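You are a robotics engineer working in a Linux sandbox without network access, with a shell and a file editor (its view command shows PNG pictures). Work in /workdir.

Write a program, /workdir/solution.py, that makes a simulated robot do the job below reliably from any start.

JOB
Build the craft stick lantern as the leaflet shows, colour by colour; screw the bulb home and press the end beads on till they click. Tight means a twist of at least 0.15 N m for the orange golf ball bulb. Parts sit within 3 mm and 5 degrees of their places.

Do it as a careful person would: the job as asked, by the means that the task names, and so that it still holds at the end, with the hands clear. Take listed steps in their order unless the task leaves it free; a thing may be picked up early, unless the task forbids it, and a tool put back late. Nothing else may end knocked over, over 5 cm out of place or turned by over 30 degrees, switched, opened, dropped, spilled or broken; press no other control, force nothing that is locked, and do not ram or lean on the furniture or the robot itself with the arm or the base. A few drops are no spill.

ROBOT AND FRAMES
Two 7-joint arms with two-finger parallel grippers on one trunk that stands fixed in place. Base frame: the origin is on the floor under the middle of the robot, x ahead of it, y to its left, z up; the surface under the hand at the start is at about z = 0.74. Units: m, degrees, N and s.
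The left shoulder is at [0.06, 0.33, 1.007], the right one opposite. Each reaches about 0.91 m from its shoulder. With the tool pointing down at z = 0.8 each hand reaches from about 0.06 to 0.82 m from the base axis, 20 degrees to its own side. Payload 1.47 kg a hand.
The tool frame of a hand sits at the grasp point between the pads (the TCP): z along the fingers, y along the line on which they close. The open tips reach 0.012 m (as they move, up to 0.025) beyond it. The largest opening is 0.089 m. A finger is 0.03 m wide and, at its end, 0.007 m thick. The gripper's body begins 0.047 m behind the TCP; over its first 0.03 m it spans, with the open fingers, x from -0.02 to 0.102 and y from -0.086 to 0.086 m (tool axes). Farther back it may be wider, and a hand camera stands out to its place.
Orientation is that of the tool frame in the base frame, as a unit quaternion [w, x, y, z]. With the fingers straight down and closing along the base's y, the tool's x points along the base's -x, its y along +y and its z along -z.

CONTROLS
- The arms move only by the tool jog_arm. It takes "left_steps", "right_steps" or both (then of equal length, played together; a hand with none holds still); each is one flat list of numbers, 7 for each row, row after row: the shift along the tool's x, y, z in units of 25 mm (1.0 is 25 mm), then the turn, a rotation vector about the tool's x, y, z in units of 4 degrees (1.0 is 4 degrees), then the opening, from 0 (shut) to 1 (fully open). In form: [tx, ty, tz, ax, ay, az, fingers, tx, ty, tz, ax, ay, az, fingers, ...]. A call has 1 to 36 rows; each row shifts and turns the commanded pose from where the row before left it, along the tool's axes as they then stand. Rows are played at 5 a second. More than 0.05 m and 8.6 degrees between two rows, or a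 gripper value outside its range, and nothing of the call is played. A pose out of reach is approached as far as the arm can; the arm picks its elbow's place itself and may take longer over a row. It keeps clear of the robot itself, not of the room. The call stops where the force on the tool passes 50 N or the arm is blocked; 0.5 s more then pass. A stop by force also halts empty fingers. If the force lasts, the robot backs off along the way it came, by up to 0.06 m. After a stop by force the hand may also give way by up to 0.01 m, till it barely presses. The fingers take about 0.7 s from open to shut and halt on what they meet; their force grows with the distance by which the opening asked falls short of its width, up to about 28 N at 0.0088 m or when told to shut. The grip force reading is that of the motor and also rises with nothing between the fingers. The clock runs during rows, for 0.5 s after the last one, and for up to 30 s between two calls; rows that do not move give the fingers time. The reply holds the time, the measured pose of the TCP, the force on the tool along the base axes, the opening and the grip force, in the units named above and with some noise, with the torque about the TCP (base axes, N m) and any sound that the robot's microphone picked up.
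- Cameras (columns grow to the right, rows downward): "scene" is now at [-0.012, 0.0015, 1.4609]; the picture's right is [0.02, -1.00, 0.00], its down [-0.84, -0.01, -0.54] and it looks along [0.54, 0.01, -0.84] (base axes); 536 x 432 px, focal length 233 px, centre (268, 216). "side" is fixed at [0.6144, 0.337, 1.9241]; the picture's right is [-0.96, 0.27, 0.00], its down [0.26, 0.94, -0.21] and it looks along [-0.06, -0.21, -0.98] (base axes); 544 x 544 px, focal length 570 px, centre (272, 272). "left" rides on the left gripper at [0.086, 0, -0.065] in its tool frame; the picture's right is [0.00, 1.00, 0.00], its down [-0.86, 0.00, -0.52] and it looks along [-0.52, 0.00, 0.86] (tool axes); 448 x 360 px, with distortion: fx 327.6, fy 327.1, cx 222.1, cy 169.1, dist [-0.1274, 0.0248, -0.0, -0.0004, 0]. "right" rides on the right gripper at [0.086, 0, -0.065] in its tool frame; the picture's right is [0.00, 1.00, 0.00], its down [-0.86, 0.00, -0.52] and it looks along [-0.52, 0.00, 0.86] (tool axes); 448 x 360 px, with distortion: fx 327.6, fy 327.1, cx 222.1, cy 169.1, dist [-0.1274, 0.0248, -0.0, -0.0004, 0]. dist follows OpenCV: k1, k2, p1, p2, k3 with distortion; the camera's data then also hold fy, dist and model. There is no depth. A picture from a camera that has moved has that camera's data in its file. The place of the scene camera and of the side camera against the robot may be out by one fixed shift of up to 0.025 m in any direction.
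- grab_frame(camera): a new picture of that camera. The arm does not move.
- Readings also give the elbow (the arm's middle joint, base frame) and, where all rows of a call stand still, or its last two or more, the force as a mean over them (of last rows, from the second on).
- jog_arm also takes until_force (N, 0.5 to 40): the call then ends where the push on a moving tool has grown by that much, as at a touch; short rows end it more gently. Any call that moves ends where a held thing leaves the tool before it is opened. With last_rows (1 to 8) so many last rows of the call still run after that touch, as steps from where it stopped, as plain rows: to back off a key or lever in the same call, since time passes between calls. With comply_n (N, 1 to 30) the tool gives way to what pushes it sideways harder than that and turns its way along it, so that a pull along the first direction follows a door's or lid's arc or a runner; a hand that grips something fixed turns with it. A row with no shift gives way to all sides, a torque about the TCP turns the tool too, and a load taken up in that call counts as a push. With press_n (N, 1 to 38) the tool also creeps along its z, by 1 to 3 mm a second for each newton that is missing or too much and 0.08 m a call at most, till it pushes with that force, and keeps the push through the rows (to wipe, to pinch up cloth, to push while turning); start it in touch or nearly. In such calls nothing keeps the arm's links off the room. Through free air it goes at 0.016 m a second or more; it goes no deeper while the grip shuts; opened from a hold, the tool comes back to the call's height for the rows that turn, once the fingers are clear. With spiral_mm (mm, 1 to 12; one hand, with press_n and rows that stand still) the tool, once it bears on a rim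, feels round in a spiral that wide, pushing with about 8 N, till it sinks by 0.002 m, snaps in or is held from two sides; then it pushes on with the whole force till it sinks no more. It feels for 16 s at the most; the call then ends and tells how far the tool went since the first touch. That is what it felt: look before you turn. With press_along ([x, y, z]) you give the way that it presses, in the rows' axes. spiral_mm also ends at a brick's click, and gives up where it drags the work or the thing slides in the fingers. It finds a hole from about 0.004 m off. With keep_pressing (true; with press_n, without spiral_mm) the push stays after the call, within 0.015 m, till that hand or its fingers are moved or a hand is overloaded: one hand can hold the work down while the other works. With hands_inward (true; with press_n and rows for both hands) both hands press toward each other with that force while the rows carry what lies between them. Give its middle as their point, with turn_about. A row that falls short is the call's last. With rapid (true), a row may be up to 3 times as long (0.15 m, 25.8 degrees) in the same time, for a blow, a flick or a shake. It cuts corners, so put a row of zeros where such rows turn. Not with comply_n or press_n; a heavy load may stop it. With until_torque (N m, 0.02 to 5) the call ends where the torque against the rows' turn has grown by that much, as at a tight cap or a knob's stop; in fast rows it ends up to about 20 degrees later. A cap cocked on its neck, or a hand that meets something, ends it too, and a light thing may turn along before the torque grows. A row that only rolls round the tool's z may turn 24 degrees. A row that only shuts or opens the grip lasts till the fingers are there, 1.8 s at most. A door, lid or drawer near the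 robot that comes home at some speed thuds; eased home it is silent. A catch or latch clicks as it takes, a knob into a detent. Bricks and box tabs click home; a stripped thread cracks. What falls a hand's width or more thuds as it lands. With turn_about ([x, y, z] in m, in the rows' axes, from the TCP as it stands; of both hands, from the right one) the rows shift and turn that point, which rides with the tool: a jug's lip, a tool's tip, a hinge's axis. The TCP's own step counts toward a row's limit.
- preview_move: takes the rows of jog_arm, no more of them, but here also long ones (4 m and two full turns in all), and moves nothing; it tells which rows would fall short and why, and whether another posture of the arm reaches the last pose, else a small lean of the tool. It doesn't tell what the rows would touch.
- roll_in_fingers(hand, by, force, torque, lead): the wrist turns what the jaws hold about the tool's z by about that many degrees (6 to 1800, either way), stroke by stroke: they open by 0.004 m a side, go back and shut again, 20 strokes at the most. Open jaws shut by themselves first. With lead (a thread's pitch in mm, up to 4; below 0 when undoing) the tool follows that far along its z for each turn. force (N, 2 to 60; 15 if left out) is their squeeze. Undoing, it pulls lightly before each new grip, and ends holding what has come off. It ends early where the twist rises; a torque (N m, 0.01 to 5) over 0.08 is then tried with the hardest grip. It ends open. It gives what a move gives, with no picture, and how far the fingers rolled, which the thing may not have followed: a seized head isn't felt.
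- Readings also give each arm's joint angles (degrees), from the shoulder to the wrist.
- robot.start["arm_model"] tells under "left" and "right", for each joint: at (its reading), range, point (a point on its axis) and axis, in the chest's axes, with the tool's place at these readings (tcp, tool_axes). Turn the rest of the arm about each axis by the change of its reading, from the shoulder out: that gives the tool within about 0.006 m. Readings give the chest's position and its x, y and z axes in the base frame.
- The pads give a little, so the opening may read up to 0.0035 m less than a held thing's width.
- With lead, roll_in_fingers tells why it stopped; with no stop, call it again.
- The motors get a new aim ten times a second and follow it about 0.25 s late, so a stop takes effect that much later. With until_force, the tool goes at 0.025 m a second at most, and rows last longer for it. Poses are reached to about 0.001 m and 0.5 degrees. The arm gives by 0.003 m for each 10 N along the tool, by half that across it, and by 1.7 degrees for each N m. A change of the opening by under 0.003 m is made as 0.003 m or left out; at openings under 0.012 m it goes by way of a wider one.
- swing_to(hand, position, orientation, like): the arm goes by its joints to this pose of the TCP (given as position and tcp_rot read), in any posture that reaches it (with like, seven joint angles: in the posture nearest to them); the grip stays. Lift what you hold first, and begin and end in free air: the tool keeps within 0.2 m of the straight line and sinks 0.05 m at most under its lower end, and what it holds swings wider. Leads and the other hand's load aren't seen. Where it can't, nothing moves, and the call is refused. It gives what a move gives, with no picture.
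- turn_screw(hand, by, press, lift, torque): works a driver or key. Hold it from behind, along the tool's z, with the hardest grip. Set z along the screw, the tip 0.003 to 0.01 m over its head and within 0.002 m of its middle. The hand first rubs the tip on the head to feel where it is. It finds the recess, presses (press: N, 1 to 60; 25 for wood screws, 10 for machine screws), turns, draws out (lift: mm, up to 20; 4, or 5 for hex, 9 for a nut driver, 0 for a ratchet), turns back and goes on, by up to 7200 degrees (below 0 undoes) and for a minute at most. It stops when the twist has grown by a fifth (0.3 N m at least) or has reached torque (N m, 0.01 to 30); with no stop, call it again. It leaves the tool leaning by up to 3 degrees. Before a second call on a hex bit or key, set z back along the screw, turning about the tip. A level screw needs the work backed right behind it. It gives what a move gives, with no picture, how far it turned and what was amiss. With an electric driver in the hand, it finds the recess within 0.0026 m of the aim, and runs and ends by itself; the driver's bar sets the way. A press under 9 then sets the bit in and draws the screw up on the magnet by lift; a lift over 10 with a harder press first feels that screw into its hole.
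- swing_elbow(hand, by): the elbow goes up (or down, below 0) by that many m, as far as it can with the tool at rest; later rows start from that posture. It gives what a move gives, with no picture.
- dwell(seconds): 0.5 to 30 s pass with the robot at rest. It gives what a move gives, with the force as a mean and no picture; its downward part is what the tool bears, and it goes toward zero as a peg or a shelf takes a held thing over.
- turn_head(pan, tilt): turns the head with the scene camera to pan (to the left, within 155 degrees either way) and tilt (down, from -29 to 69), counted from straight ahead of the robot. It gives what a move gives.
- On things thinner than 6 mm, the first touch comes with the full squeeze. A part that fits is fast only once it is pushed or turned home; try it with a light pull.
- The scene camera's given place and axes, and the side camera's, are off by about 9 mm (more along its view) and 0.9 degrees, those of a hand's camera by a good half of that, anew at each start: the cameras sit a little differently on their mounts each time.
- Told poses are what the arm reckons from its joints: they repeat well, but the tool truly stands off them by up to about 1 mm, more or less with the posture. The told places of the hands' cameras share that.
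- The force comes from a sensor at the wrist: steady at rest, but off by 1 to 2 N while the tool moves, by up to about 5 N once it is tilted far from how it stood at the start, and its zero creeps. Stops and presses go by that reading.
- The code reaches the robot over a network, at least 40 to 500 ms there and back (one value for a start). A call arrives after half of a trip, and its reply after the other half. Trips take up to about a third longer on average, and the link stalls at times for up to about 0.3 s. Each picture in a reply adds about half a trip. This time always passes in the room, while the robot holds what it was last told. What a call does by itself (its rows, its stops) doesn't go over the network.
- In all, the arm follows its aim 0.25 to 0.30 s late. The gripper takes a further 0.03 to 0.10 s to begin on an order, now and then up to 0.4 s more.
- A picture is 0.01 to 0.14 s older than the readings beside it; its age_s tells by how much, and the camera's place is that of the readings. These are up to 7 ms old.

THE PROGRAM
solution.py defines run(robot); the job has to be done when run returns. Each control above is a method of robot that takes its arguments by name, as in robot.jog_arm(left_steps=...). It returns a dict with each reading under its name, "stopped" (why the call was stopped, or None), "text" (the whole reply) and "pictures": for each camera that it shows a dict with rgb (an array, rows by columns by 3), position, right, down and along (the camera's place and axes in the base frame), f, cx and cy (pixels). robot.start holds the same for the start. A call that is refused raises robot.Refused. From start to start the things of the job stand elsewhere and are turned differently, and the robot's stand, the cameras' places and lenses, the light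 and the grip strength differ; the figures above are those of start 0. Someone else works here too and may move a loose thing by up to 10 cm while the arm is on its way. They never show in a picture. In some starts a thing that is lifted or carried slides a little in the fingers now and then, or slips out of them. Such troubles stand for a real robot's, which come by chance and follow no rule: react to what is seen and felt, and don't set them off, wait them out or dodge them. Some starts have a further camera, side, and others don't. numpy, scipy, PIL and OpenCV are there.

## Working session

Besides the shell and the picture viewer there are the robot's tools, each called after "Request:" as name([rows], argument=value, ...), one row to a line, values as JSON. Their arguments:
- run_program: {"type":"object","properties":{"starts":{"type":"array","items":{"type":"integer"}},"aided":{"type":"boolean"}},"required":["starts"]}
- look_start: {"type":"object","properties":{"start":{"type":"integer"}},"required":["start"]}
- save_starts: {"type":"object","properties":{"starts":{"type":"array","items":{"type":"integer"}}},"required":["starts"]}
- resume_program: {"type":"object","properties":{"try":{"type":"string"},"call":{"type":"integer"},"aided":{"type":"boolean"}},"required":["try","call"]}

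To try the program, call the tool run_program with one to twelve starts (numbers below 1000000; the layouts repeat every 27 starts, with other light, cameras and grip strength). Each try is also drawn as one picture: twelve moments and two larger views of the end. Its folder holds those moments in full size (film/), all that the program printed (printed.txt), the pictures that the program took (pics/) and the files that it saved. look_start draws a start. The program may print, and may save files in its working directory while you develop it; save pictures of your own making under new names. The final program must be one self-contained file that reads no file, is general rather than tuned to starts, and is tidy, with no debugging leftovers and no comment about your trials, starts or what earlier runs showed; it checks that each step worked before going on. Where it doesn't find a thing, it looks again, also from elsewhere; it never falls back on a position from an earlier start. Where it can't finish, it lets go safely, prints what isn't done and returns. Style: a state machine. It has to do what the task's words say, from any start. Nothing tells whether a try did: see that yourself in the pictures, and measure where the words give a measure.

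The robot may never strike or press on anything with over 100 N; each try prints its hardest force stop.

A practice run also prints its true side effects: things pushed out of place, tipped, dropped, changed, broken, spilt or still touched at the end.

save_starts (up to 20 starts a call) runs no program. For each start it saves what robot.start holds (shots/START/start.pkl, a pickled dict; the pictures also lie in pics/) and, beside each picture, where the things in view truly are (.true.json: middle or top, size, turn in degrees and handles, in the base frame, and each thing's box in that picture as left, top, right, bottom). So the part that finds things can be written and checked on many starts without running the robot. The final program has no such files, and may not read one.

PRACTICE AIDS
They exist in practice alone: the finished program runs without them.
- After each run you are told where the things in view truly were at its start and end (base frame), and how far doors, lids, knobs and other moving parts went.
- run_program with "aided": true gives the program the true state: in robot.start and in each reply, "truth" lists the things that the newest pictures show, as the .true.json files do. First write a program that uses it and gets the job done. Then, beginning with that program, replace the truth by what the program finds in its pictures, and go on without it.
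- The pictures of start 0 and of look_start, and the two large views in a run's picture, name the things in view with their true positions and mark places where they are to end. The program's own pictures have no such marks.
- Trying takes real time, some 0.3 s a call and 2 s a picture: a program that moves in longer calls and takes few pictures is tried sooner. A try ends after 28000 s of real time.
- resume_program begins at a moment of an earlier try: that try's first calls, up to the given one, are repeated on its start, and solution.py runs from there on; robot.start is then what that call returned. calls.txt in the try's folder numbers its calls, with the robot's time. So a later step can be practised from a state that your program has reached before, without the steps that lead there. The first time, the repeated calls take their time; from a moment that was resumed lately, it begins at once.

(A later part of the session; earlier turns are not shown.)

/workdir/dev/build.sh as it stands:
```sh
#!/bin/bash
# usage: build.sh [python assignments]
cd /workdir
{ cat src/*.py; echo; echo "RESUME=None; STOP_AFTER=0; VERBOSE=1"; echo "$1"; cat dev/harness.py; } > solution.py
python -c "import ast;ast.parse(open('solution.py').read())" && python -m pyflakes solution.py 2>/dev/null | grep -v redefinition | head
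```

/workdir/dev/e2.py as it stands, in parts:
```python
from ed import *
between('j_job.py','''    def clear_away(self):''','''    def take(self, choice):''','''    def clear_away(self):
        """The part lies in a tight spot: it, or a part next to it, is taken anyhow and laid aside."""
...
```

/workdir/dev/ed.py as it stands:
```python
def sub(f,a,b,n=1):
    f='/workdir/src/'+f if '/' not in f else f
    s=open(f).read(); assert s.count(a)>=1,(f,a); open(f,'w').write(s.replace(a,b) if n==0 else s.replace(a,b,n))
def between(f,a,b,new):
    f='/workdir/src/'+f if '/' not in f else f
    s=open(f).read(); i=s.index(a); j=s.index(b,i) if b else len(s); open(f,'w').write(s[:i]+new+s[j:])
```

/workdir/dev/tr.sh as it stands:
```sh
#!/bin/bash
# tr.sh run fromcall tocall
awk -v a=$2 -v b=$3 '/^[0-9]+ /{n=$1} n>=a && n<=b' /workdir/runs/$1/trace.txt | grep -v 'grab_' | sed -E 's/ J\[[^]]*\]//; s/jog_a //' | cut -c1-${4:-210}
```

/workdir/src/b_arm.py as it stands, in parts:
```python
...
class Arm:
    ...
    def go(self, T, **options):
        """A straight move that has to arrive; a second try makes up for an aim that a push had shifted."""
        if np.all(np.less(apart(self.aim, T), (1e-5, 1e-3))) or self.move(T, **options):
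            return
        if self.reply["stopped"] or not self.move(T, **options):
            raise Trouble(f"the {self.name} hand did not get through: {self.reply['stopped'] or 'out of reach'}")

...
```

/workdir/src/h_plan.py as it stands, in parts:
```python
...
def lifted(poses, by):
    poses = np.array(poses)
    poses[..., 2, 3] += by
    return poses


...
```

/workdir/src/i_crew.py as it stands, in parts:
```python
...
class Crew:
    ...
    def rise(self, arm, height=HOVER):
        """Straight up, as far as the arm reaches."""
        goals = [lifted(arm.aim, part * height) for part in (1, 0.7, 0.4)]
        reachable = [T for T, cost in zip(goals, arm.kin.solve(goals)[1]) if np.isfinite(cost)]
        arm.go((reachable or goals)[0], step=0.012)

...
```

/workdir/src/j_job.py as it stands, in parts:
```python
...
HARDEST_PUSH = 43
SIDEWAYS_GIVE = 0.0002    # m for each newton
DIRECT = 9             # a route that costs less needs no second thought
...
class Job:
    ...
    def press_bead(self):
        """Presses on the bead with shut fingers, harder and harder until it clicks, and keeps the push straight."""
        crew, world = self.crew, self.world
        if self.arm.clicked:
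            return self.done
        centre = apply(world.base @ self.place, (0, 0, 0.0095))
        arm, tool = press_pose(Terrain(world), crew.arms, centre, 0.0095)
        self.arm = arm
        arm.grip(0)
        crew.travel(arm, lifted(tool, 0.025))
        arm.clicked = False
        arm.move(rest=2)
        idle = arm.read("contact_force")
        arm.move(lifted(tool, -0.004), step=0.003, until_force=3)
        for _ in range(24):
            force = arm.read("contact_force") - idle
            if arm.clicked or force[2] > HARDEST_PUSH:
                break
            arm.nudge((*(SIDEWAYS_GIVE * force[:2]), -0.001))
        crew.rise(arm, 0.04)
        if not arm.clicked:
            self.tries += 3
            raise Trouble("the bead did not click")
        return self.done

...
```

```bash
cd /workdir; dev/tr.sh 019_start4 742 756 150; dev/tr.sh 019_start4 778 812 110 | grep -v swing; dev/tr.sh 019_start4 845 868 150 | grep -v swing | tail -14
```

```text
742 right=1 t=1355.6 r p[0.5041, 0.0917, 1.0187] z[ 0.39 -0.05 -0.92] F[0.5, -0.8, 0.1] T[0.11, 0.07, 0.06] g 0.0
743 swing  t=1357.7 r p[0.5638, 0.0354, 0.9436] z[ 0.  0. -1.] F[0.6, -0.5, 0.0] T[0.09, 0.06, 0.01] g 0.0
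744 right=2 t=1359.0 r p[0.564, 0.035, 0.9436] z[ 0. -0. -1.] F[0.4, -0.4, 0.0] T[0.05, 0.05, 0.02] g 0.0
745 right=10 until=3 t=1362.0 r p[0.5636, 0.035, 0.9186] z[ 0. -0. -1.] F[0.5, -0.5, 0.4] T[0.08, 0.07, 0.02] g 0.0 STOP stopped in row 10 (right hand
746 right=3 t=1363.6 r p[0.5639, 0.0352, 0.9185] z[ 0.  0. -1.] F[0.4, -0.5, 2.4] T[0.06, 0.06, 0.02] g 0.0
747 right=3 t=1365.1 r p[0.564, 0.0354, 0.9185] z[ 0.01 -0.   -1.  ] F[0.0, -0.8, 3.9] T[0.06, 0.07, 0.02] g 0.0
748 right=3 t=1366.7 r p[0.5641, 0.0354, 0.9184] z[ 0.01 -0.   -1.  ] F[-0.7, -1.3, 5.5] T[0.03, 0.09, 0.03] g 0.0
749 right=3 t=1368.2 r p[0.5641, 0.0354, 0.9184] z[ 0.01 -0.   -1.  ] F[-1.5, -1.9, 6.8] T[0.03, 0.1, 0.02] g 0.0
750 right=3 t=1369.8 r p[0.5641, 0.0351, 0.9184] z[ 0.  0. -1.] F[0.4, -0.3, 6.7] T[0.08, 0.07, 0.03] g 0.0
751 right=3 t=1371.3 r p[0.5641, 0.0353, 0.9183] z[ 0.  0. -1.] F[-0.7, -1.8, 8.5] T[0.05, 0.07, 0.02] g 0.0
752 right=3 t=1372.8 r p[0.5642, 0.0352, 0.9183] z[ 0.01  0.01 -1.  ] F[-1.0, -1.2, 9.5] T[0.07, 0.1, 0.02] g 0.0
753 right=3 t=1374.4 r p[0.564, 0.0352, 0.9183] z[ 0.01  0.01 -1.  ] F[0.2, -0.8, 10.2] T[0.07, 0.05, 0.03] g 0.0
754 right=3 t=1376.0 r p[0.564, 0.0352, 0.9182] z[ 0.01  0.01 -1.  ] F[0.0, -1.1, 11.5] T[0.07, 0.07, 0.02] g 0.0
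755 right=3 t=1377.5 r p[0.564, 0.0352, 0.9182] z[ 0.01  0.01 -1.  ] F[-0.5, -1.4, 12.7] T[0.05, 0.08, 0.03] g 0.0
756 right=3 t=1379.1 r p[0.5641, 0.0352, 0.9182] z[ 0.01  0.01 -1.  ] F[-1.1, -1.7, 14.1] T[0.03, 0.1, 0.02] g 0.0
778 right=3 t=1445.6 r p[0.7766, -0.3176, 0.8186] z[ 0.87  0.   -0.5 ] F[0.5, -1.5, 0.1] T[0.09, 0.03, 0.23] g
779 right=1 t=1447.1 r p[0.7761, -0.3174, 0.8183] z[ 0.87  0.   -0.5 ] F[0.5, -1.5, 0.1] T[0.09, 0.05, 0.22] g
780 right=1 t=1448.3 r p[0.7761, -0.3174, 0.8183] z[ 0.87  0.   -0.5 ] F[0.4, -1.4, 0.1] T[0.09, 0.03, 0.22] g
782 right=1 t=1450.0 r p[0.7765, -0.3171, 0.8071] z[ 0.87  0.   -0.5 ] F[0.4, -1.5, -0.1] T[0.12, 0.01, 0.23] 
783 right=8 until=4 t=1452.6 r p[0.7762, -0.317, 0.7684] z[ 0.87  0.   -0.5 ] F[0.5, -1.4, 0.2] T[0.1, 0.07, 0
784 right=1 t=1453.7 r p[0.7762, -0.317, 0.7688] z[ 0.87  0.   -0.5 ] F[0.6, -1.5, 0.3] T[0.11, 0.09, 0.24] g 
786 right=1 t=1455.7 r p[0.7762, -0.317, 0.7687] z[ 0.87  0.   -0.5 ] F[0.4, -1.5, 0.2] T[0.11, 0.05, 0.24] g 
787 right=5 t=1457.6 r p[0.7763, -0.3172, 0.8183] z[ 0.87  0.   -0.5 ] F[0.4, -1.6, -0.1] T[0.12, 0.03, 0.24] 
== lay_aside bead call 787 t 1457.6 tries 1
788 right=1 t=1460.0 r p[0.7764, -0.3173, 0.8486] z[ 0.87  0.   -0.5 ] F[0.4, -1.5, 0.1] T[0.11, 0.04, 0.23] g
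790 right=10 t=1466.8 r p[0.3192, 0.1697, 0.8098] z[ 0.32  0.56 -0.77] F[0.3, -0.8, 0.1] T[0.08, 0.03, 0.09] g
791 right=8 until=3 t=1469.6 r p[0.3192, 0.1697, 0.7726] z[ 0.33  0.55 -0.77] F[0.4, -0.7, 0.1] T[0.07, 0.05, 
792 right=1 t=1470.9 r p[0.3192, 0.1699, 0.7729] z[ 0.33  0.55 -0.77] F[0.4, -0.7, 0.0] T[0.08, 0.03, 0.08] g 
793 right=5 t=1472.9 r p[0.3192, 0.1693, 0.8229] z[ 0.32  0.56 -0.77] F[0.4, -0.8, 0.0] T[0.09, 0.04, 0.09] g 
== search bead call 793 t 1472.9 tries 2
794 right=1 t=1474.7 r p[0.3192, 0.1695, 0.8228] z[ 0.32  0.56 -0.77] F[0.3, -0.7, 0.0] T[0.08, 0.03, 0.08] g 
795 right=2 t=1476.5 r p[0.2915, 0.1162, 0.8229] z[ 0.33  0.56 -0.76] F[0.4, -0.7, 0.0] T[0.08, 0.03, 0.09] g 
797 right=1 t=1479.7 r p[0.302, 0.139, 0.9996] z[ 0.26  0.45 -0.86] F[0.5, -0.6, -0.1] T[0.09, 0.05, 0.07] g 0
== choose bead call 798 t 1479.7 tries 2
== inspect bead call 798 t 1479.7 tries 2
800 right=1 t=1484.2 r p[0.3064, 0.1637, 0.8572] z[ 0.17  0.24 -0.95] F[0.4, -0.7, -0.1] T[0.11, 0.05, 0.06] g
803 right=1 t=1489.6 r p[0.3459, 0.2059, 0.8523] z[-0.06 -0.27 -0.96] F[0.4, -0.7, 0.1] T[0.1, 0.06, 0.0] g 0.
806 right=2 t=1495.4 r p[0.3056, 0.1388, 0.8479] z[ 0.26  0.21 -0.94] F[0.7, -0.8, 0.1] T[0.11, 0.1, 0.09] g 0
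807 right=1 t=1496.5 r p[0.3055, 0.1386, 0.8478] z[ 0.26  0.21 -0.94] F[0.6, -0.8, 0.2] T[0.11, 0.08, 0.08] g 
  part [333.5 172.  749.7] ypr [-168.4   90.    23.1] axis [-0.98  0.2   0.  ]
== pick bead call 808 t 1496.5 tries 2
  pickplan [0.325 0.174 0.75 ] 3.2 right True [ 0.85 -0.17 -0.5 ]
810 right=16 t=1503.7 r p[0.3111, 0.1769, 0.8165] z[ 0.85 -0.18 -0.5 ] F[0.6, -1.5, 0.0] T[0.11, 0.03, 0.21] g
811 right=1 t=1505.3 r p[0.3108, 0.1768, 0.816] z[ 0.85 -0.18 -0.5 ] F[0.5, -1.5, 0.0] T[0.11, 0.03, 0.21] g 0
812 right=1 t=1506.4 r p[0.3108, 0.1768, 0.816] z[ 0.85 -0.18 -0.5 ] F[0.7, -1.6, 0.1] T[0.12, 0.05, 0.22] g 0
857 right=3 t=1580.6 r p[0.4653, -0.0324, 0.9183] z[ 0.    0.01 -1.  ] F[-1.1, -1.4, 11.4] T[0.06, 0.1, 0.03] g 0.0
858 right=3 t=1582.2 r p[0.4654, -0.0324, 0.9182] z[ 0.    0.01 -1.  ] F[-1.9, -2.1, 13.2] T[0.07, 0.11, 0.02] g 0.0
859 right=3 t=1583.7 r p[0.4653, -0.0324, 0.9182] z[ 0.    0.01 -1.  ] F[-1.1, -2.1, 14.4] T[0.05, 0.11, 0.02] g 0.0
860 right=3 t=1585.2 r p[0.4653, -0.0325, 0.9181] z[ 0.01  0.01 -1.  ] F[-1.3, -1.1, 15.2] T[0.07, 0.1, 0.02] g 0.0
861 right=3 t=1586.8 r p[0.4651, -0.0325, 0.9181] z[ 0.01  0.01 -1.  ] F[-0.4, -0.8, 16.0] T[0.06, 0.1, 0.02] g 0.0
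862 right=3 t=1588.3 r p[0.4651, -0.0325, 0.9181] z[ 0.01  0.01 -1.  ] F[-1.0, -1.5, 17.6] T[0.04, 0.09, 0.02] g 0.0
863 right=3 t=1589.8 r p[0.4651, -0.0325, 0.9181] z[ 0.01  0.01 -1.  ] F[-1.6, -2.1, 19.5] T[0.02, 0.13, 0.03] g 0.0
864 right=3 t=1591.4 r p[0.4651, -0.0325, 0.9181] z[ 0.01  0.01 -1.  ] F[-1.5, -2.1, 19.4] T[0.03, 0.14, 0.03] g 0.0
865 right=3 t=1593.0 r p[0.4648, -0.0324, 0.9181] z[ 0.02  0.01 -1.  ] F[-0.2, -1.9, 19.8] T[0.06, 0.09, 0.03] g 0.0
866 right=3 t=1594.5 r p[0.4645, -0.0326, 0.917] z[ 0.02  0.01 -1.  ] F[-0.5, -1.0, 20.1] T[0.07, 0.08, 0.02] g 0.0 | heard: snap
867 right=4 t=1596.2 r p[0.4607, -0.0352, 0.9427] z[ 0.  0. -1.] F[0.5, -0.4, 0.0] T[0.07, 0.06, 0.02] g 0.0
== done bead call 867 t 1596.2 tries 2
== choose  call 867 t 1596.2 tries 0
== stop  call 867 t 1596.2 tries 0
```

```bash
cd /workdir/dev && cat > e3.py <<'E'
from ed import *
sub('j_job.py','''force[:2]), -0.001))''','''force[:2]), -0.002))''')
sub('j_job.py','SIDEWAYS_GIVE = 0.0002','SIDEWAYS_GIVE = 0.0003')
sub('j_job.py','''        crew.rise(arm, 0.04)
        if not arm.clicked''','''        arm.go(lifted(tool, 0.03), step=0.012)
        if not arm.clicked''')
E
python e3.py; cd ..; dev/build.sh; rm -rf bak/src_020; cp -r src bak/src_020
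```

```text
(no output)
```

Request:
run_program(starts=[5,7,12,14,19,23,26,0,2,3,6,8])

```text
start 5: the program ran to its end; ended at 943 s after 629 calls; force stops 0; side effects: none; picture: runs/020_start5/film.png
truly, at the start (base frame, m): lantern base middle [0.496, 0.045, 0.813], turned 176.0 degrees; green slat middle [0.496, 0.229, 0.748], turned 145.0 degrees; green slat middle [0.48, -0.258, 0.752], turned 118.0 degrees; yellow slat middle [0.504, 0.419, 0.752], turned 98.0 degrees; yellow slat middle [0.787, 0.31, 0.748], turned 89.0 degrees; red slat middle [0.642, -0.24, 0.756], turned -90.0 degrees; red slat middle [0.642, 0.377, 0.756], turned -90.0 degrees; green slat middle [0.555, -0.24, 0.756], turned -90.0 degrees; green slat middle [0.556, 0.378, 0.756], turned -90.0 degrees; yellow slat middle [0.658, 0.227, 0.752], turned 136.0 degrees; yellow slat middle [0.685, -0.24, 0.756], turned -90.0 degrees; red slat middle [0.685, 0.377, 0.756], turned -90.0 degrees; red slat middle [0.598, -0.24, 0.756], turned -90.0 degrees; handle frame middle [0.839, 0.068, 0.769], turned 53.0 degrees; orange golf ball bulb middle [0.704, -0.411, 0.759], turned -99.0 degrees; blue end bead middle [0.746, -0.181, 0.757], turned -118.0 degrees
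truly, at the end (base frame, m): lantern base middle [0.496, 0.045, 0.813], turned 175.0 degrees; green slat middle [0.501, 0.104, 0.821], turned 175.0 degrees; green slat middle [0.436, 0.05, 0.776], turned 85.0 degrees; yellow slat middle [0.501, 0.105, 0.791], turned -5.0 degrees; yellow slat middle [0.787, 0.31, 0.748], turned 89.0 degrees; red slat middle [0.642, -0.24, 0.756], turned -90.0 degrees; red slat middle [0.436, 0.05, 0.806], turned 85.0 degrees; green slat middle [0.49, -0.015, 0.821], turned 175.0 degrees; green slat middle [0.555, 0.039, 0.776], turned 85.0 degrees; yellow slat middle [0.491, -0.015, 0.791], turned 175.0 degrees; yellow slat middle [0.436, 0.05, 0.836], turned -95.0 degrees; red slat middle [0.555, 0.04, 0.806], turned 85.0 degrees; red slat middle [0.598, -0.24, 0.756], turned -90.0 degrees; handle frame middle [0.839, 0.068, 0.769], turned 53.0 degrees; orange golf ball bulb middle [0.496, 0.045, 0.833], turned 95.0 degrees; blue end bead middle [0.746, -0.181, 0.757], turned -118.0 degrees
[83] set_down bulb
pick: the right arm did not get through: out of reach
inspect: the right arm did not get through: out of reach
inspect: the right arm did not get through: out of reach
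inspect: the right arm did not get through: out of reach
pick: the right arm did not get through: out of reach
pick: the right arm did not get through: out of reach
inspect: the right arm did not get through: out of reach
[177] set_down bulb
[516] set_down green slat
pick: the green slat is not where it was
[533] search green slat
clear_away: there is no way to take the yellow slat
clear_away: there is no way to take the yellow slat
clear_away: there is no way to take the yellow slat
clear_away: there is no way to take the yellow slat
Not done: 1 x yellow slat.
Not done: 2 x red slat.
Not done: 1 x handle frame.
Not done: 4 x bead.
calls 629 time 943.1 built 10

start 7: the program ran to its end; ended at 872 s after 590 calls; force stops 0; side effects: none; picture: runs/020_start7/film.png
truly, at the start (base frame, m): lantern base middle [0.519, -0.136, 0.813], turned -174.0 degrees; green slat middle [0.601, 0.253, 0.756], turned -92.0 degrees; green slat middle [0.353, -0.317, 0.748], turned 56.0 degrees; yellow slat middle [0.504, 0.288, 0.756], turned 93.0 degrees; yellow slat middle [0.654, 0.066, 0.748], turned -179.0 degrees; red slat middle [0.642, -0.358, 0.756], turned -92.0 degrees; red slat middle [0.644, 0.252, 0.756], turned -92.0 degrees; green slat middle [0.556, -0.356, 0.756], turned -92.0 degrees; green slat middle [0.558, 0.254, 0.756], turned -92.0 degrees; yellow slat middle [0.513, 0.115, 0.752], turned 82.0 degrees; yellow slat middle [0.686, -0.359, 0.756], turned -92.0 degrees; red slat middle [0.758, 0.229, 0.752], turned -94.0 degrees; red slat middle [0.599, -0.357, 0.756], turned -92.0 degrees; handle frame middle [0.731, -0.058, 0.773], turned 2.0 degrees; orange golf ball bulb middle [0.584, -0.472, 0.767], turned 97.0 degrees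; blue end bead middle [0.752, -0.288, 0.757], turned -94.0 degrees
truly, at the end (base frame, m): lantern base middle [0.519, -0.136, 0.813], turned -174.0 degrees; green slat middle [0.513, -0.076, 0.821], turned 6.0 degrees; green slat middle [0.459, -0.143, 0.776], turned 96.0 degrees; yellow slat middle [0.513, -0.076, 0.791], turned -174.0 degrees; yellow slat middle [0.395, 0.188, 0.748], turned 150.0 degrees; red slat middle [0.46, -0.143, 0.806], turned -84.0 degrees; red slat middle [0.644, 0.252, 0.756], turned -92.0 degrees; green slat middle [0.579, -0.13, 0.776], turned 96.0 degrees; green slat middle [0.525, -0.196, 0.821], turned -174.0 degrees; yellow slat middle [0.526, -0.196, 0.791], turned 6.0 degrees; yellow slat middle [0.578, -0.13, 0.836], turned 96.0 degrees; red slat middle [0.758, 0.229, 0.752], turned -94.0 degrees; red slat middle [0.579, -0.13, 0.806], turned -84.0 degrees; handle frame middle [0.731, -0.058, 0.773], turned 2.0 degrees; orange golf ball bulb middle [0.519, -0.136, 0.833], turned 40.0 degrees; blue end bead middle [0.752, -0.288, 0.757], turned -94.0 degrees
pick: there is no clear way for the left arm
[343] search green slat
hand_over: the left hand did not get through: out of reach
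hand_over: there is no clear way for the left arm
hand_over: there is no clear way for the left arm
hand_over: there is no clear way for the left arm
hand_over: there is no clear way for the left arm
hand_over: there is no clear way for the left arm
hand_over: there is no clear way for the left arm
hand_over: there is no clear way for the left arm
hand_over: there is no clear way for the left arm
hand_over: there is no clear way for the left arm
hand_over: there is no clear way for the left arm
hand_over: there is no clear way for the left arm
hand_over: there is no clear way for the left arm
hand_over: there is no clear way for the left arm
hand_over: there is no clear way for the left arm
Not done: 1 x yellow slat.
Not done: 2 x red slat.
Not done: 1 x handle frame.
Not done: 4 x bead.
[589] lay_aside yellow slat
calls 590 time 871.9 built 10

start 12: the program ran to its end; ended at 1211 s after 740 calls; force stops 0; side effects: none; picture: runs/020_start12/film.png
truly, at the start (base frame, m): lantern base middle [0.485, -0.121, 0.813], turned -155.0 degrees; green slat middle [0.587, 0.264, 0.756], turned -85.0 degrees; green slat middle [0.401, -0.317, 0.748], turned -46.0 degrees; yellow slat middle [0.501, 0.256, 0.756], turned -85.0 degrees; yellow slat middle [0.729, 0.297, 0.752], turned -101.0 degrees; red slat middle [0.642, -0.34, 0.756], turned -90.0 degrees; red slat middle [0.63, 0.267, 0.756], turned -85.0 degrees; green slat middle [0.555, -0.34, 0.756], turned -90.0 degrees; green slat middle [0.544, 0.26, 0.756], turned -85.0 degrees; yellow slat middle [0.51, 0.151, 0.752], turned 6.0 degrees; yellow slat middle [0.685, -0.34, 0.756], turned -90.0 degrees; red slat middle [0.674, 0.297, 0.756], turned -84.0 degrees; red slat middle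 [0.599, -0.34, 0.756], turned -90.0 degrees; handle frame middle [0.708, 0.012, 0.769], turned 92.0 degrees; orange golf ball bulb middle [0.759, -0.465, 0.762], turned 80.0 degrees; blue end bead middle [0.728, -0.285, 0.757], turned 90.0 degrees
truly, at the end (base frame, m): lantern base middle [0.485, -0.12, 0.813], turned -158.0 degrees; green slat middle [0.507, -0.176, 0.776], turned -157.0 degrees; green slat middle [0.429, -0.143, 0.821], turned -68.0 degrees; yellow slat middle [0.429, -0.143, 0.791], turned -68.0 degrees; yellow slat middle [0.541, -0.098, 0.791], turned 112.0 degrees; red slat middle [0.642, -0.34, 0.756], turned -90.0 degrees; red slat middle [0.507, -0.175, 0.806], turned -158.0 degrees; green slat middle [0.462, -0.064, 0.776], turned 22.0 degrees; green slat middle [0.54, -0.097, 0.821], turned -67.0 degrees; yellow slat middle [0.324, 0.202, 0.748], turned -30.0 degrees; yellow slat middle [0.508, -0.176, 0.836], turned -158.0 degrees; red slat middle [0.462, -0.065, 0.806], turned 22.0 degrees; red slat middle [0.599, -0.34, 0.756], turned -90.0 degrees; handle frame middle [0.708, 0.012, 0.769], turned 92.0 degrees; orange golf ball bulb middle [0.485, -0.12, 0.833], turned -42.0 degrees; blue end bead middle [0.728, -0.285, 0.757], turned 90.0 degrees
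[78] search bulb
[107] set_down bulb
pick: the right arm did not get through: out of reach
[203] find_lantern green slat
pick: there is no clear way for the left arm
pick: the left hand did not get through: stopped in row 5 (left hand): the held thing left the tool; the commanded pose is now the measured one
mount: the left arm did not get through: stopped (left hand): the held thing left the tool; the commanded pose is now the measured one
hand_over: the right arm did not get through: stopped (right hand): the held thing left the tool; the commanded pose is now the measured one
[616] search yellow slat
inspect: the pictures of the yellow slat do not agree
[630] search yellow slat
inspect: the pictures of the yellow slat do not agree
[644] search yellow slat
[650] search yellow slat
inspect: the pictures of the yellow slat do not agree
[664] search yellow slat
inspect: the pictures of the yellow slat do not agree
[678] search yellow slat
[684] search yellow slat
inspect: the pictures of the yellow slat do not agree
[698] search yellow slat
[721] lay_aside yellow slat
[726] search yellow slat
inspect: the right arm did not get through: out of reach
inspect: the right arm did not get through: out of reach
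inspect: the right arm did not get through: out of reach
Not done: 1 x yellow slat.
Not done: 2 x red slat.
Not done: 1 x handle frame.
Not done: 4 x bead.
calls 740 time 1210.7 built 10

start 14: the program ran to its end; ended at 1040 s after 706 calls; force stops 0; side effects: none; picture: runs/020_start14/film.png
truly, at the start (base frame, m): lantern base middle [0.554, 0.166, 0.813], turned -116.0 degrees; green slat middle [0.657, 0.456, 0.756], turned -97.0 degrees; green slat middle [0.507, -0.127, 0.752], turned -46.0 degrees; yellow slat middle [0.571, 0.466, 0.756], turned -97.0 degrees; yellow slat middle [0.776, 0.313, 0.752], turned 86.0 degrees; red slat middle [0.687, -0.132, 0.756], turned -87.0 degrees; red slat middle [0.7, 0.451, 0.756], turned -97.0 degrees; green slat middle [0.6, -0.136, 0.756], turned -87.0 degrees; green slat middle [0.614, 0.461, 0.756], turned -97.0 degrees; yellow slat middle [0.665, 0.335, 0.756], turned -7.0 degrees; yellow slat middle [0.73, -0.13, 0.756], turned -87.0 degrees; red slat middle [0.743, 0.446, 0.756], turned -97.0 degrees; red slat middle [0.643, -0.134, 0.756], turned -87.0 degrees; handle frame middle [0.904, 0.186, 0.769], turned 9.0 degrees; orange golf ball bulb middle [0.68, -0.242, 0.785], turned 93.0 degrees; blue end bead middle [0.77, -0.073, 0.757], turned 93.0 degrees
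truly, at the end (base frame, m): lantern base middle [0.553, 0.166, 0.813], turned -116.0 degrees; green slat middle [0.5, 0.192, 0.821], turned -116.0 degrees; green slat middle [0.579, 0.219, 0.776], turned -26.0 degrees; yellow slat middle [0.607, 0.14, 0.791], turned 64.0 degrees; yellow slat middle [0.82, 0.308, 0.748], turned 69.0 degrees; red slat middle [0.687, -0.132, 0.756], turned -87.0 degrees; red slat middle [0.579, 0.22, 0.806], turned -26.0 degrees; green slat middle [0.526, 0.112, 0.776], turned 154.0 degrees; green slat middle [0.607, 0.14, 0.821], turned 64.0 degrees; yellow slat middle [0.499, 0.193, 0.791], turned -116.0 degrees; yellow slat middle [0.527, 0.112, 0.836], turned 154.0 degrees; red slat middle [0.526, 0.112, 0.806], turned 154.0 degrees; red slat middle [0.643, -0.134, 0.756], turned -87.0 degrees; handle frame middle [0.904, 0.186, 0.769], turned 9.0 degrees; orange golf ball bulb middle [0.553, 0.166, 0.833], turned 133.0 degrees; blue end bead middle [0.77, -0.073, 0.757], turned 93.0 degrees
pick: the left hand did not get through: stopped in row 5 (left hand): the held thing left the tool; the commanded pose is now the measured one
[464] search yellow slat
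[473] search yellow slat
[482] search yellow slat
[491] search yellow slat
[500] search yellow slat
[509] search yellow slat
[518] search yellow slat
[527] search yellow slat
[536] search yellow slat
[545] search yellow slat
[554] search yellow slat
[563] search yellow slat
[572] search yellow slat
[581] search yellow slat
[590] search yellow slat
[599] search yellow slat
[608] search yellow slat
[617] search yellow slat
[626] search yellow slat
[635] search yellow slat
[644] search yellow slat
[653] search yellow slat
[662] search yellow slat
[671] search yellow slat
[680] search yellow slat
[689] search yellow slat
[698] search yellow slat
Not done: 1 x yellow slat.
Not done: 2 x red slat.
Not done: 1 x handle frame.
Not done: 4 x bead.
calls 706 time 1040.3 built 10

start 19: the program ran to its end; ended at 967 s after 612 calls; force stops 0; side effects: none; picture: runs/020_start19/film.png
truly, at the start (base frame, m): lantern base middle [0.633, 0.035, 0.813], turned -84.0 degrees; green slat middle [0.534, 0.199, 0.752], turned -135.0 degrees; green slat middle [0.573, -0.303, 0.756], turned 61.0 degrees; yellow slat middle [0.556, 0.36, 0.756], turned -87.0 degrees; yellow slat middle [0.772, 0.371, 0.756], turned -87.0 degrees; red slat middle [0.694, -0.234, 0.756], turned -88.0 degrees; red slat middle [0.686, 0.367, 0.756], turned -87.0 degrees; green slat middle [0.408, -0.265, 0.748], turned 70.0 degrees; green slat middle [0.599, 0.362, 0.756], turned -87.0 degrees; yellow slat middle [0.711, 0.225, 0.756], turned 1.0 degrees; yellow slat middle [0.737, -0.233, 0.756], turned -88.0 degrees; red slat middle [0.729, 0.369, 0.756], turned -87.0 degrees; red slat middle [0.651, -0.235, 0.756], turned -88.0 degrees; handle frame middle [0.893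, 0.076, 0.769], turned -25.0 degrees; orange golf ball bulb middle [0.686, -0.344, 0.785], turned 92.0 degrees; blue end bead middle [0.778, -0.176, 0.757], turned 92.0 degrees
truly, at the end (base frame, m): lantern base middle [0.558, 0.014, 0.813], turned -81.0 degrees; green slat middle [0.499, 0.004, 0.775], turned -81.0 degrees; green slat middle [0.617, 0.024, 0.775], turned 99.0 degrees; yellow slat middle [0.549, 0.073, 0.791], turned -171.0 degrees; yellow slat middle [0.499, 0.005, 0.836], turned 99.0 degrees; red slat middle [0.567, -0.045, 0.851], turned -171.0 degrees; red slat middle [0.499, 0.005, 0.806], turned 99.0 degrees; green slat middle [0.548, 0.074, 0.821], turned -171.0 degrees; green slat middle [0.567, -0.045, 0.821], turned -171.0 degrees; yellow slat middle [0.568, -0.045, 0.791], turned 9.0 degrees; yellow slat middle [0.617, 0.024, 0.836], turned -81.0 degrees; red slat middle [0.617, 0.024, 0.806], turned -81.0 degrees; red slat middle [0.549, 0.073, 0.851], turned -171.0 degrees; handle frame middle [0.893, 0.076, 0.769], turned -25.0 degrees; orange golf ball bulb middle [0.558, 0.014, 0.833], turned 179.0 degrees; blue end bead middle [0.778, -0.176, 0.757], turned 92.0 degrees
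[84] find_lantern bulb
[385] find_lantern green slat
clear_away: there is no way to take the handle frame
clear_away: there is no way to take the handle frame
clear_away: there is no way to take the handle frame
clear_away: there is no way to take the handle frame
Not done: 1 x handle frame.
Not done: 4 x bead.
calls 612 time 967.1 built 13

start 23: the program ran to its end; ended at 1530 s after 941 calls; force stops 0; side effects: none; picture: runs/020_start23/film.png
truly, at the start (base frame, m): lantern base middle [0.536, -0.063, 0.813], turned 104.0 degrees; green slat middle [0.599, 0.274, 0.756], turned -95.0 degrees; green slat middle [0.4, -0.362, 0.748], turned -73.0 degrees; yellow slat middle [0.513, 0.281, 0.756], turned -95.0 degrees; yellow slat middle [0.728, 0.264, 0.756], turned -95.0 degrees; red slat middle [0.642, -0.34, 0.756], turned -90.0 degrees; red slat middle [0.642, 0.271, 0.756], turned -95.0 degrees; green slat middle [0.555, -0.34, 0.756], turned -90.0 degrees; green slat middle [0.556, 0.278, 0.756], turned -95.0 degrees; yellow slat middle [0.611, 0.153, 0.756], turned -5.0 degrees; yellow slat middle [0.685, -0.34, 0.756], turned -90.0 degrees; red slat middle [0.685, 0.267, 0.756], turned -95.0 degrees; red slat middle [0.602, -0.265, 0.752], turned -90.0 degrees; handle frame middle [0.752, 0.002, 0.769], turned -69.0 degrees; orange golf ball bulb middle [0.753, -0.472, 0.764], turned -33.0 degrees; blue end bead middle [0.785, -0.268, 0.749], turned 35.0 degrees
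truly, at the end (base frame, m): lantern base middle [0.533, -0.065, 0.813], turned 100.0 degrees; green slat middle [0.522, -0.006, 0.775], turned 10.0 degrees; green slat middle [0.474, -0.075, 0.821], turned -80.0 degrees; yellow slat middle [0.592, -0.054, 0.791], turned -80.0 degrees; yellow slat middle [0.474, -0.075, 0.791], turned -80.0 degrees; red slat middle [0.473, -0.074, 0.851], turned -80.0 degrees; red slat middle [0.543, -0.124, 0.806], turned -170.0 degrees; green slat middle [0.543, -0.124, 0.775], turned -170.0 degrees; green slat middle [0.591, -0.054, 0.821], turned -80.0 degrees; yellow slat middle [0.522, -0.006, 0.836], turned 10.0 degrees; yellow slat middle [0.543, -0.123, 0.836], turned 10.0 degrees; red slat middle [0.523, -0.006, 0.806], turned 10.0 degrees; red slat middle [0.592, -0.055, 0.851], turned 100.0 degrees; handle frame middle [0.533, -0.064, 0.883], turned 10.0 degrees; orange golf ball bulb middle [0.533, -0.065, 0.833], turned 20.0 degrees; blue end bead middle [0.484, -0.134, 0.884], turned -137.0 degrees
pick: the red slat is not where it was
[317] search red slat
pick: the right hand did not get through: stopped in row 5 (right hand): the held thing left the tool; the commanded pose is now the measured one
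[787] clear_away bead
[794] lay_aside bead
[798] search bead
[884] set_down bead
The lantern is built.
calls 941 time 1529.4 built 18

start 26: the program ran to its end; ended at 1521 s after 884 calls; force stops 0; side effects: none; picture: runs/020_start26/film.png
truly, at the start (base frame, m): lantern base middle [0.521, 0.019, 0.813], turned -19.0 degrees; green slat middle [0.598, 0.355, 0.756], turned -90.0 degrees; green slat middle [0.527, -0.277, 0.756], turned 117.0 degrees; yellow slat middle [0.486, 0.301, 0.752], turned -103.0 degrees; yellow slat middle [0.753, 0.304, 0.752], turned 107.0 degrees; red slat middle [0.635, -0.242, 0.756], turned -90.0 degrees; red slat middle [0.641, 0.355, 0.756], turned -90.0 degrees; green slat middle [0.425, -0.256, 0.748], turned 68.0 degrees; green slat middle [0.555, 0.355, 0.756], turned -90.0 degrees; yellow slat middle [0.604, 0.217, 0.756], turned -168.0 degrees; yellow slat middle [0.678, -0.242, 0.756], turned -90.0 degrees; red slat middle [0.685, 0.355, 0.756], turned -90.0 degrees; red slat middle [0.592, -0.242, 0.756], turned -90.0 degrees; handle frame middle [0.792, 0.107, 0.769], turned 156.0 degrees; orange golf ball bulb middle [0.623, -0.352, 0.785], turned 90.0 degrees; blue end bead middle [0.721, -0.187, 0.757], turned 90.0 degrees
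truly, at the end (base frame, m): lantern base middle [0.521, 0.019, 0.813], turned -19.0 degrees; green slat middle [0.465, 0.039, 0.775], turned -109.0 degrees; green slat middle [0.501, -0.037, 0.821], turned 161.0 degrees; yellow slat middle [0.464, 0.04, 0.836], turned -109.0 degrees; yellow slat middle [0.541, 0.076, 0.791], turned 161.0 degrees; red slat middle [0.501, -0.037, 0.851], turned 161.0 degrees; red slat middle [0.578, 0.0, 0.806], turned -109.0 degrees; green slat middle [0.577, 0.0, 0.775], turned -109.0 degrees; green slat middle [0.54, 0.076, 0.821], turned -19.0 degrees; yellow slat middle [0.501, -0.037, 0.791], turned 161.0 degrees; yellow slat middle [0.577, 0.0, 0.836], turned 71.0 degrees; red slat middle [0.464, 0.039, 0.806], turned -109.0 degrees; red slat middle [0.541, 0.076, 0.851], turned 161.0 degrees; handle frame middle [0.521, 0.02, 0.883], turned 71.0 degrees; orange golf ball bulb middle [0.521, 0.019, 0.833], turned 74.0 degrees; blue end bead middle [0.597, 0.056, 0.884], turned 179.0 degrees
mount: the bead does not show in the fingers
[747] set_down bead
[827] set_down bead
The lantern is built.
calls 884 time 1520.9 built 18

start 0: the program ran to its end; ended at 376 s after 234 calls; force stops 0; side effects: tee was pushed out of place; picture: runs/020_start0/film.png
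truly, at the start (base frame, m): lantern base middle [0.51, 0.067, 0.813], turned -24.0 degrees; green slat middle [0.593, 0.408, 0.756], turned -87.0 degrees; green slat middle [0.427, -0.193, 0.752], turned 166.0 degrees; yellow slat middle [0.507, 0.404, 0.756], turned -87.0 degrees; yellow slat middle [0.723, 0.414, 0.756], turned -87.0 degrees; red slat middle [0.636, -0.193, 0.756], turned -91.0 degrees; red slat middle [0.636, 0.41, 0.756], turned -87.0 degrees; green slat middle [0.549, -0.191, 0.756], turned -91.0 degrees; green slat middle [0.55, 0.406, 0.756], turned -87.0 degrees; yellow slat middle [0.674, 0.263, 0.752], turned -135.0 degrees; yellow slat middle [0.679, -0.194, 0.756], turned -91.0 degrees; red slat middle [0.68, 0.412, 0.756], turned -87.0 degrees; red slat middle [0.593, -0.192, 0.756], turned -91.0 degrees; handle frame middle [0.837, 0.131, 0.769], turned 6.0 degrees; orange golf ball bulb middle [0.621, -0.365, 0.759], turned -98.0 degrees; blue end bead middle [0.718, -0.112, 0.757], turned -110.0 degrees
truly, at the end (base frame, m): lantern base middle [0.51, 0.067, 0.813], turned -24.0 degrees; green slat middle [0.593, 0.408, 0.756], turned -87.0 degrees; green slat middle [0.427, -0.193, 0.752], turned 166.0 degrees; yellow slat middle [0.507, 0.404, 0.756], turned -87.0 degrees; yellow slat middle [0.723, 0.414, 0.756], turned -87.0 degrees; red slat middle [0.636, -0.193, 0.756], turned -91.0 degrees; red slat middle [0.636, 0.41, 0.756], turned -87.0 degrees; green slat middle [0.549, -0.191, 0.756], turned -91.0 degrees; green slat middle [0.55, 0.406, 0.756], turned -87.0 degrees; yellow slat middle [0.674, 0.263, 0.752], turned -135.0 degrees; yellow slat middle [0.679, -0.193, 0.756], turned -91.0 degrees; red slat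 middle [0.68, 0.412, 0.756], turned -87.0 degrees; red slat middle [0.594, -0.189, 0.756], turned -90.0 degrees; handle frame middle [0.837, 0.131, 0.769], turned 6.0 degrees; orange golf ball bulb middle [0.384, 0.226, 0.759], turned 61.0 degrees; blue end bead middle [0.675, 0.055, 0.749], turned 25.0 degrees
[81] set_down bulb
pick: the right arm did not get through: out of reach
inspect: the right arm did not get through: out of reach
inspect: the right arm did not get through: out of reach
inspect: the right arm did not get through: out of reach
inspect: the right arm did not get through: out of reach
pick: the right hand did not get through: out of reach
pick: the right hand did not get through: out of reach
pick: the right arm did not get through: out of reach
pick: the right hand did not get through: out of reach
pick: the right hand did not get through: out of reach
inspect: the right hand did not get through: out of reach
inspect: the right hand did not get through: out of reach
inspect: the right hand did not get through: out of reach
inspect: the right hand did not get through: out of reach
Not done: 1 x bulb.
Not done: 2 x green slat.
Not done: 2 x yellow slat.
Not done: 2 x red slat.
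Not done: 2 x green slat.
Not done: 2 x yellow slat.
Not done: 2 x red slat.
Not done: 1 x handle frame.
Not done: 4 x bead.
calls 234 time 375.5 built 0

start 2: the program ran to its end; ended at 1365 s after 840 calls; force stops 0; side effects: none; picture: runs/020_start2/film.png
truly, at the start (base frame, m): lantern base middle [0.512, -0.074, 0.813], turned 83.0 degrees; green slat middle [0.589, 0.264, 0.756], turned -87.0 degrees; green slat middle [0.422, -0.363, 0.748], turned -116.0 degrees; yellow slat middle [0.503, 0.259, 0.756], turned -87.0 degrees; yellow slat middle [0.719, 0.272, 0.756], turned -87.0 degrees; red slat middle [0.645, -0.341, 0.756], turned -88.0 degrees; red slat middle [0.632, 0.267, 0.756], turned -87.0 degrees; green slat middle [0.528, -0.325, 0.756], turned -66.0 degrees; green slat middle [0.546, 0.261, 0.756], turned -87.0 degrees; yellow slat middle [0.539, 0.123, 0.752], turned -28.0 degrees; yellow slat middle [0.687, -0.328, 0.756], turned 100.0 degrees; red slat middle [0.676, 0.269, 0.756], turned -87.0 degrees; red slat middle [0.601, -0.342, 0.756], turned -88.0 degrees; handle frame middle [0.803, 0.0, 0.769], turned -100.0 degrees; orange golf ball bulb middle [0.654, -0.485, 0.767], turned -135.0 degrees; blue end bead middle [0.748, -0.291, 0.757], turned 19.0 degrees
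truly, at the end (base frame, m): lantern base middle [0.511, -0.073, 0.813], turned 80.0 degrees; green slat middle [0.452, -0.062, 0.775], turned 79.0 degrees; green slat middle [0.522, -0.014, 0.821], turned -10.0 degrees; yellow slat middle [0.501, -0.132, 0.791], turned -10.0 degrees; yellow slat middle [0.522, -0.014, 0.791], turned -10.0 degrees; red slat middle [0.571, -0.083, 0.806], turned -100.0 degrees; red slat middle [0.613, 0.236, 0.756], turned -90.0 degrees; green slat middle [0.57, -0.084, 0.775], turned 80.0 degrees; green slat middle [0.5, -0.132, 0.821], turned -10.0 degrees; yellow slat middle [0.57, -0.084, 0.836], turned -100.0 degrees; yellow slat middle [0.453, -0.062, 0.836], turned -100.0 degrees; red slat middle [0.5, -0.132, 0.851], turned -10.0 degrees; red slat middle [0.452, -0.062, 0.806], turned 80.0 degrees; handle frame middle [0.803, 0.0, 0.769], turned -100.0 degrees; orange golf ball bulb middle [0.511, -0.073, 0.833], turned 21.0 degrees; blue end bead middle [0.748, -0.291, 0.757], turned 19.0 degrees
pick: the right hand did not get through: stopped in row 8 (right hand): the force on the tool changed by as much as was asked; the commanded pose now lies on the row's line, as far along as the tool got
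pick: the right hand did not get through: stopped in row 8 (right hand): the force on the tool changed by as much as was asked; the commanded pose now lies on the row's line, as far along as the tool got
[118] set_down bulb
[204] find_lantern green slat
pick: the red slat is not where it was
mount: the left arm did not get through: stopped (left hand): the held thing left the tool; the commanded pose is now the measured one
[649] search red slat
[658] search red slat
hand_over: the right hand did not get through: out of reach
hand_over: the right hand did not get through: out of reach
hand_over: the right hand did not get through: out of reach
hand_over: the right hand did not get through: out of reach
hand_over: the right hand did not get through: out of reach
hand_over: the right hand did not get through: out of reach
hand_over: the right hand did not get through: out of reach
hand_over: the right hand did not get through: out of reach
hand_over: the right hand did not get through: out of reach
hand_over: the right hand did not get through: out of reach
hand_over: the right hand did not get through: out of reach
hand_over: the right hand did not get through: out of reach
hand_over: the right hand did not get through: out of reach
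Not done: 1 x red slat.
Not done: 1 x handle frame.
Not done: 4 x bead.
[839] lay_aside red slat
calls 840 time 1364.8 built 12

start 3: the program ran to its end; ended at 1230 s after 865 calls; force stops 0; side effects: none; picture: runs/020_start3/film.png
truly, at the start (base frame, m): lantern base middle [0.55, -0.041, 0.813], turned -176.0 degrees; green slat middle [0.6, 0.275, 0.756], turned -88.0 degrees; green slat middle [0.369, -0.323, 0.748], turned 47.0 degrees; yellow slat middle [0.491, 0.2, 0.752], turned -98.0 degrees; yellow slat middle [0.73, 0.279, 0.756], turned -88.0 degrees; red slat middle [0.642, -0.34, 0.756], turned -90.0 degrees; red slat middle [0.643, 0.276, 0.756], turned -88.0 degrees; green slat middle [0.508, -0.331, 0.756], turned 89.0 degrees; green slat middle [0.557, 0.273, 0.756], turned -88.0 degrees; yellow slat middle [0.626, 0.155, 0.756], turned 2.0 degrees; yellow slat middle [0.685, -0.34, 0.756], turned -90.0 degrees; red slat middle [0.686, 0.277, 0.756], turned -88.0 degrees; red slat middle [0.599, -0.34, 0.756], turned -90.0 degrees; handle frame middle [0.833, -0.026, 0.769], turned 172.0 degrees; orange golf ball bulb middle [0.63, -0.45, 0.785], turned 90.0 degrees; blue end bead middle [0.728, -0.285, 0.757], turned 90.0 degrees
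truly, at the end (base frame, m): lantern base middle [0.549, -0.041, 0.813], turned -178.0 degrees; green slat middle [0.55, -0.101, 0.821], turned 2.0 degrees; green slat middle [0.609, -0.038, 0.775], turned 92.0 degrees; yellow slat middle [0.546, 0.019, 0.791], turned 2.0 degrees; yellow slat middle [0.609, -0.039, 0.836], turned 92.0 degrees; red slat middle [0.489, -0.043, 0.806], turned 92.0 degrees; red slat middle [0.551, -0.101, 0.851], turned 2.0 degrees; green slat middle [0.489, -0.043, 0.775], turned 92.0 degrees; green slat middle [0.546, 0.019, 0.821], turned -178.0 degrees; yellow slat middle [0.551, -0.101, 0.791], turned 3.0 degrees; yellow slat middle [0.489, -0.043, 0.836], turned 92.0 degrees; red slat middle [0.547, 0.019, 0.851], turned -178.0 degrees; red slat middle [0.608, -0.039, 0.806], turned -88.0 degrees; handle frame middle [0.549, -0.041, 0.883], turned -88.0 degrees; orange golf ball bulb middle [0.549, -0.041, 0.833], turned 84.0 degrees; blue end bead middle [0.491, -0.103, 0.884], turned -120.0 degrees
pick: the red slat is not where it was
[309] search red slat
[601] set_down handle frame
The lantern is built.
calls 865 time 1229.5 built 18

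start 6: the program ran to its end; ended at 928 s after 613 calls; force stops 0; side effects: none; picture: runs/020_start6/film.png
truly, at the start (base frame, m): lantern base middle [0.509, 0.0, 0.813], turned -27.0 degrees; green slat middle [0.588, 0.349, 0.756], turned -92.0 degrees; green slat middle [0.525, -0.23, 0.756], turned -93.0 degrees; yellow slat middle [0.502, 0.353, 0.756], turned -92.0 degrees; yellow slat middle [0.717, 0.344, 0.756], turned -92.0 degrees; red slat middle [0.655, -0.237, 0.756], turned -93.0 degrees; red slat middle [0.631, 0.347, 0.756], turned -92.0 degrees; green slat middle [0.428, -0.256, 0.748], turned 62.0 degrees; green slat middle [0.545, 0.351, 0.756], turned -92.0 degrees; yellow slat middle [0.605, 0.228, 0.756], turned -2.0 degrees; yellow slat middle [0.698, -0.24, 0.756], turned -93.0 degrees; red slat middle [0.674, 0.346, 0.756], turned -92.0 degrees; red slat middle [0.612, -0.235, 0.756], turned -93.0 degrees; handle frame middle [0.846, 0.057, 0.769], turned 142.0 degrees; orange golf ball bulb middle [0.637, -0.346, 0.785], turned 87.0 degrees; blue end bead middle [0.758, -0.168, 0.757], turned -44.0 degrees
truly, at the end (base frame, m): lantern base middle [0.509, 0.0, 0.813], turned -27.0 degrees; green slat middle [0.482, -0.053, 0.821], turned -27.0 degrees; green slat middle [0.562, -0.027, 0.776], turned 63.0 degrees; yellow slat middle [0.59, 0.309, 0.756], turned -120.0 degrees; yellow slat middle [0.537, 0.053, 0.791], turned -27.0 degrees; red slat middle [0.655, -0.237, 0.756], turned -93.0 degrees; red slat middle [0.562, -0.027, 0.806], turned 63.0 degrees; green slat middle [0.455, 0.027, 0.776], turned 63.0 degrees; green slat middle [0.536, 0.054, 0.821], turned -27.0 degrees; yellow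 slat middle [0.482, -0.053, 0.791], turned -27.0 degrees; yellow slat middle [0.455, 0.027, 0.836], turned 63.0 degrees; red slat middle [0.456, 0.027, 0.806], turned 63.0 degrees; red slat middle [0.612, -0.235, 0.756], turned -93.0 degrees; handle frame middle [0.846, 0.057, 0.769], turned 142.0 degrees; orange golf ball bulb middle [0.509, 0.0, 0.833], turned 94.0 degrees; blue end bead middle [0.758, -0.168, 0.757], turned -44.0 degrees
pick: the left hand did not get through: stopped in row 5 (left hand): the held thing left the tool; the commanded pose is now the measured one
[242] search yellow slat
pick: the fingers did not close on the green slat as they should
hand_over: there is no clear way for the left arm
hand_over: there is no clear way for the left arm
hand_over: there is no clear way for the left arm
hand_over: there is no clear way for the left arm
hand_over: there is no clear way for the left arm
hand_over: there is no clear way for the left arm
hand_over: there is no clear way for the left arm
hand_over: there is no clear way for the left arm
hand_over: there is no clear way for the left arm
hand_over: there is no clear way for the left arm
hand_over: there is no clear way for the left arm
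hand_over: there is no clear way for the left arm
hand_over: there is no clear way for the left arm
hand_over: there is no clear way for the left arm
hand_over: there is no clear way for the left arm
Not done: 1 x yellow slat.
Not done: 2 x red slat.
Not done: 1 x handle frame.
Not done: 4 x bead.
[611] lay_aside yellow slat
calls 613 time 927.9 built 10

start 8: the program ran to its end; ended at 1632 s after 1027 calls; force stops 0; side effects: none; picture: runs/020_start8/film.png
truly, at the start (base frame, m): lantern base middle [0.558, -0.074, 0.813], turned -81.0 degrees; green slat middle [0.586, 0.229, 0.756], turned -84.0 degrees; green slat middle [0.475, -0.367, 0.752], turned -76.0 degrees; yellow slat middle [0.516, 0.176, 0.756], turned -83.0 degrees; yellow slat middle [0.753, 0.1, 0.752], turned -79.0 degrees; red slat middle [0.642, -0.34, 0.756], turned -90.0 degrees; red slat middle [0.629, 0.234, 0.756], turned -84.0 degrees; green slat middle [0.555, -0.34, 0.756], turned -90.0 degrees; green slat middle [0.543, 0.224, 0.756], turned -84.0 degrees; yellow slat middle [0.621, 0.112, 0.756], turned 6.0 degrees; yellow slat middle [0.685, -0.34, 0.756], turned -90.0 degrees; red slat middle [0.672, 0.238, 0.756], turned -84.0 degrees; red slat middle [0.599, -0.34, 0.756], turned -90.0 degrees; handle frame middle [0.75, -0.074, 0.773], turned -92.0 degrees; orange golf ball bulb middle [0.63, -0.45, 0.785], turned 90.0 degrees; blue end bead middle [0.728, -0.285, 0.757], turned 90.0 degrees
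truly, at the end (base frame, m): lantern base middle [0.556, -0.073, 0.813], turned -86.0 degrees; green slat middle [0.552, -0.013, 0.821], turned 4.0 degrees; green slat middle [0.615, -0.069, 0.775], turned -86.0 degrees; yellow slat middle [0.495, -0.076, 0.836], turned -86.0 degrees; yellow slat middle [0.616, -0.069, 0.836], turned -86.0 degrees; red slat middle [0.496, -0.077, 0.806], turned 94.0 degrees; red slat middle [0.56, -0.133, 0.851], turned 4.0 degrees; green slat middle [0.496, -0.077, 0.775], turned 94.0 degrees; green slat middle [0.559, -0.133, 0.821], turned 4.0 degrees; yellow slat middle [0.56, -0.133, 0.791], turned 4.0 degrees; yellow slat middle [0.552, -0.013, 0.791], turned -176.0 degrees; red slat middle [0.551, -0.013, 0.851], turned 3.0 degrees; red slat middle [0.615, -0.069, 0.806], turned 94.0 degrees; handle frame middle [0.556, -0.073, 0.883], turned -86.0 degrees; orange golf ball bulb middle [0.556, -0.073, 0.833], turned 56.0 degrees; blue end bead middle [0.619, -0.129, 0.884], turned -42.0 degrees
[131] find_lantern green slat
pick: the left hand did not get through: stopped in row 8 (left hand): the force on the tool changed by as much as was asked; the commanded pose now lies on the row's line, as far along as the tool got
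[419] set_down green slat
[502] push_down yellow slat
mount: the bead does not show in the fingers
[808] lay_aside bead
[812] search bead
mount: the bead does not show in the fingers
mount: the bead does not show in the fingers
mount: the bead does not show in the fingers
mount: the bead does not show in the fingers
mount: the bead does not show in the fingers
mount: the bead does not show in the fingers
[966] lay_aside bead
[970] search bead
The lantern is built.
calls 1027 time 1631.6 built 18
```

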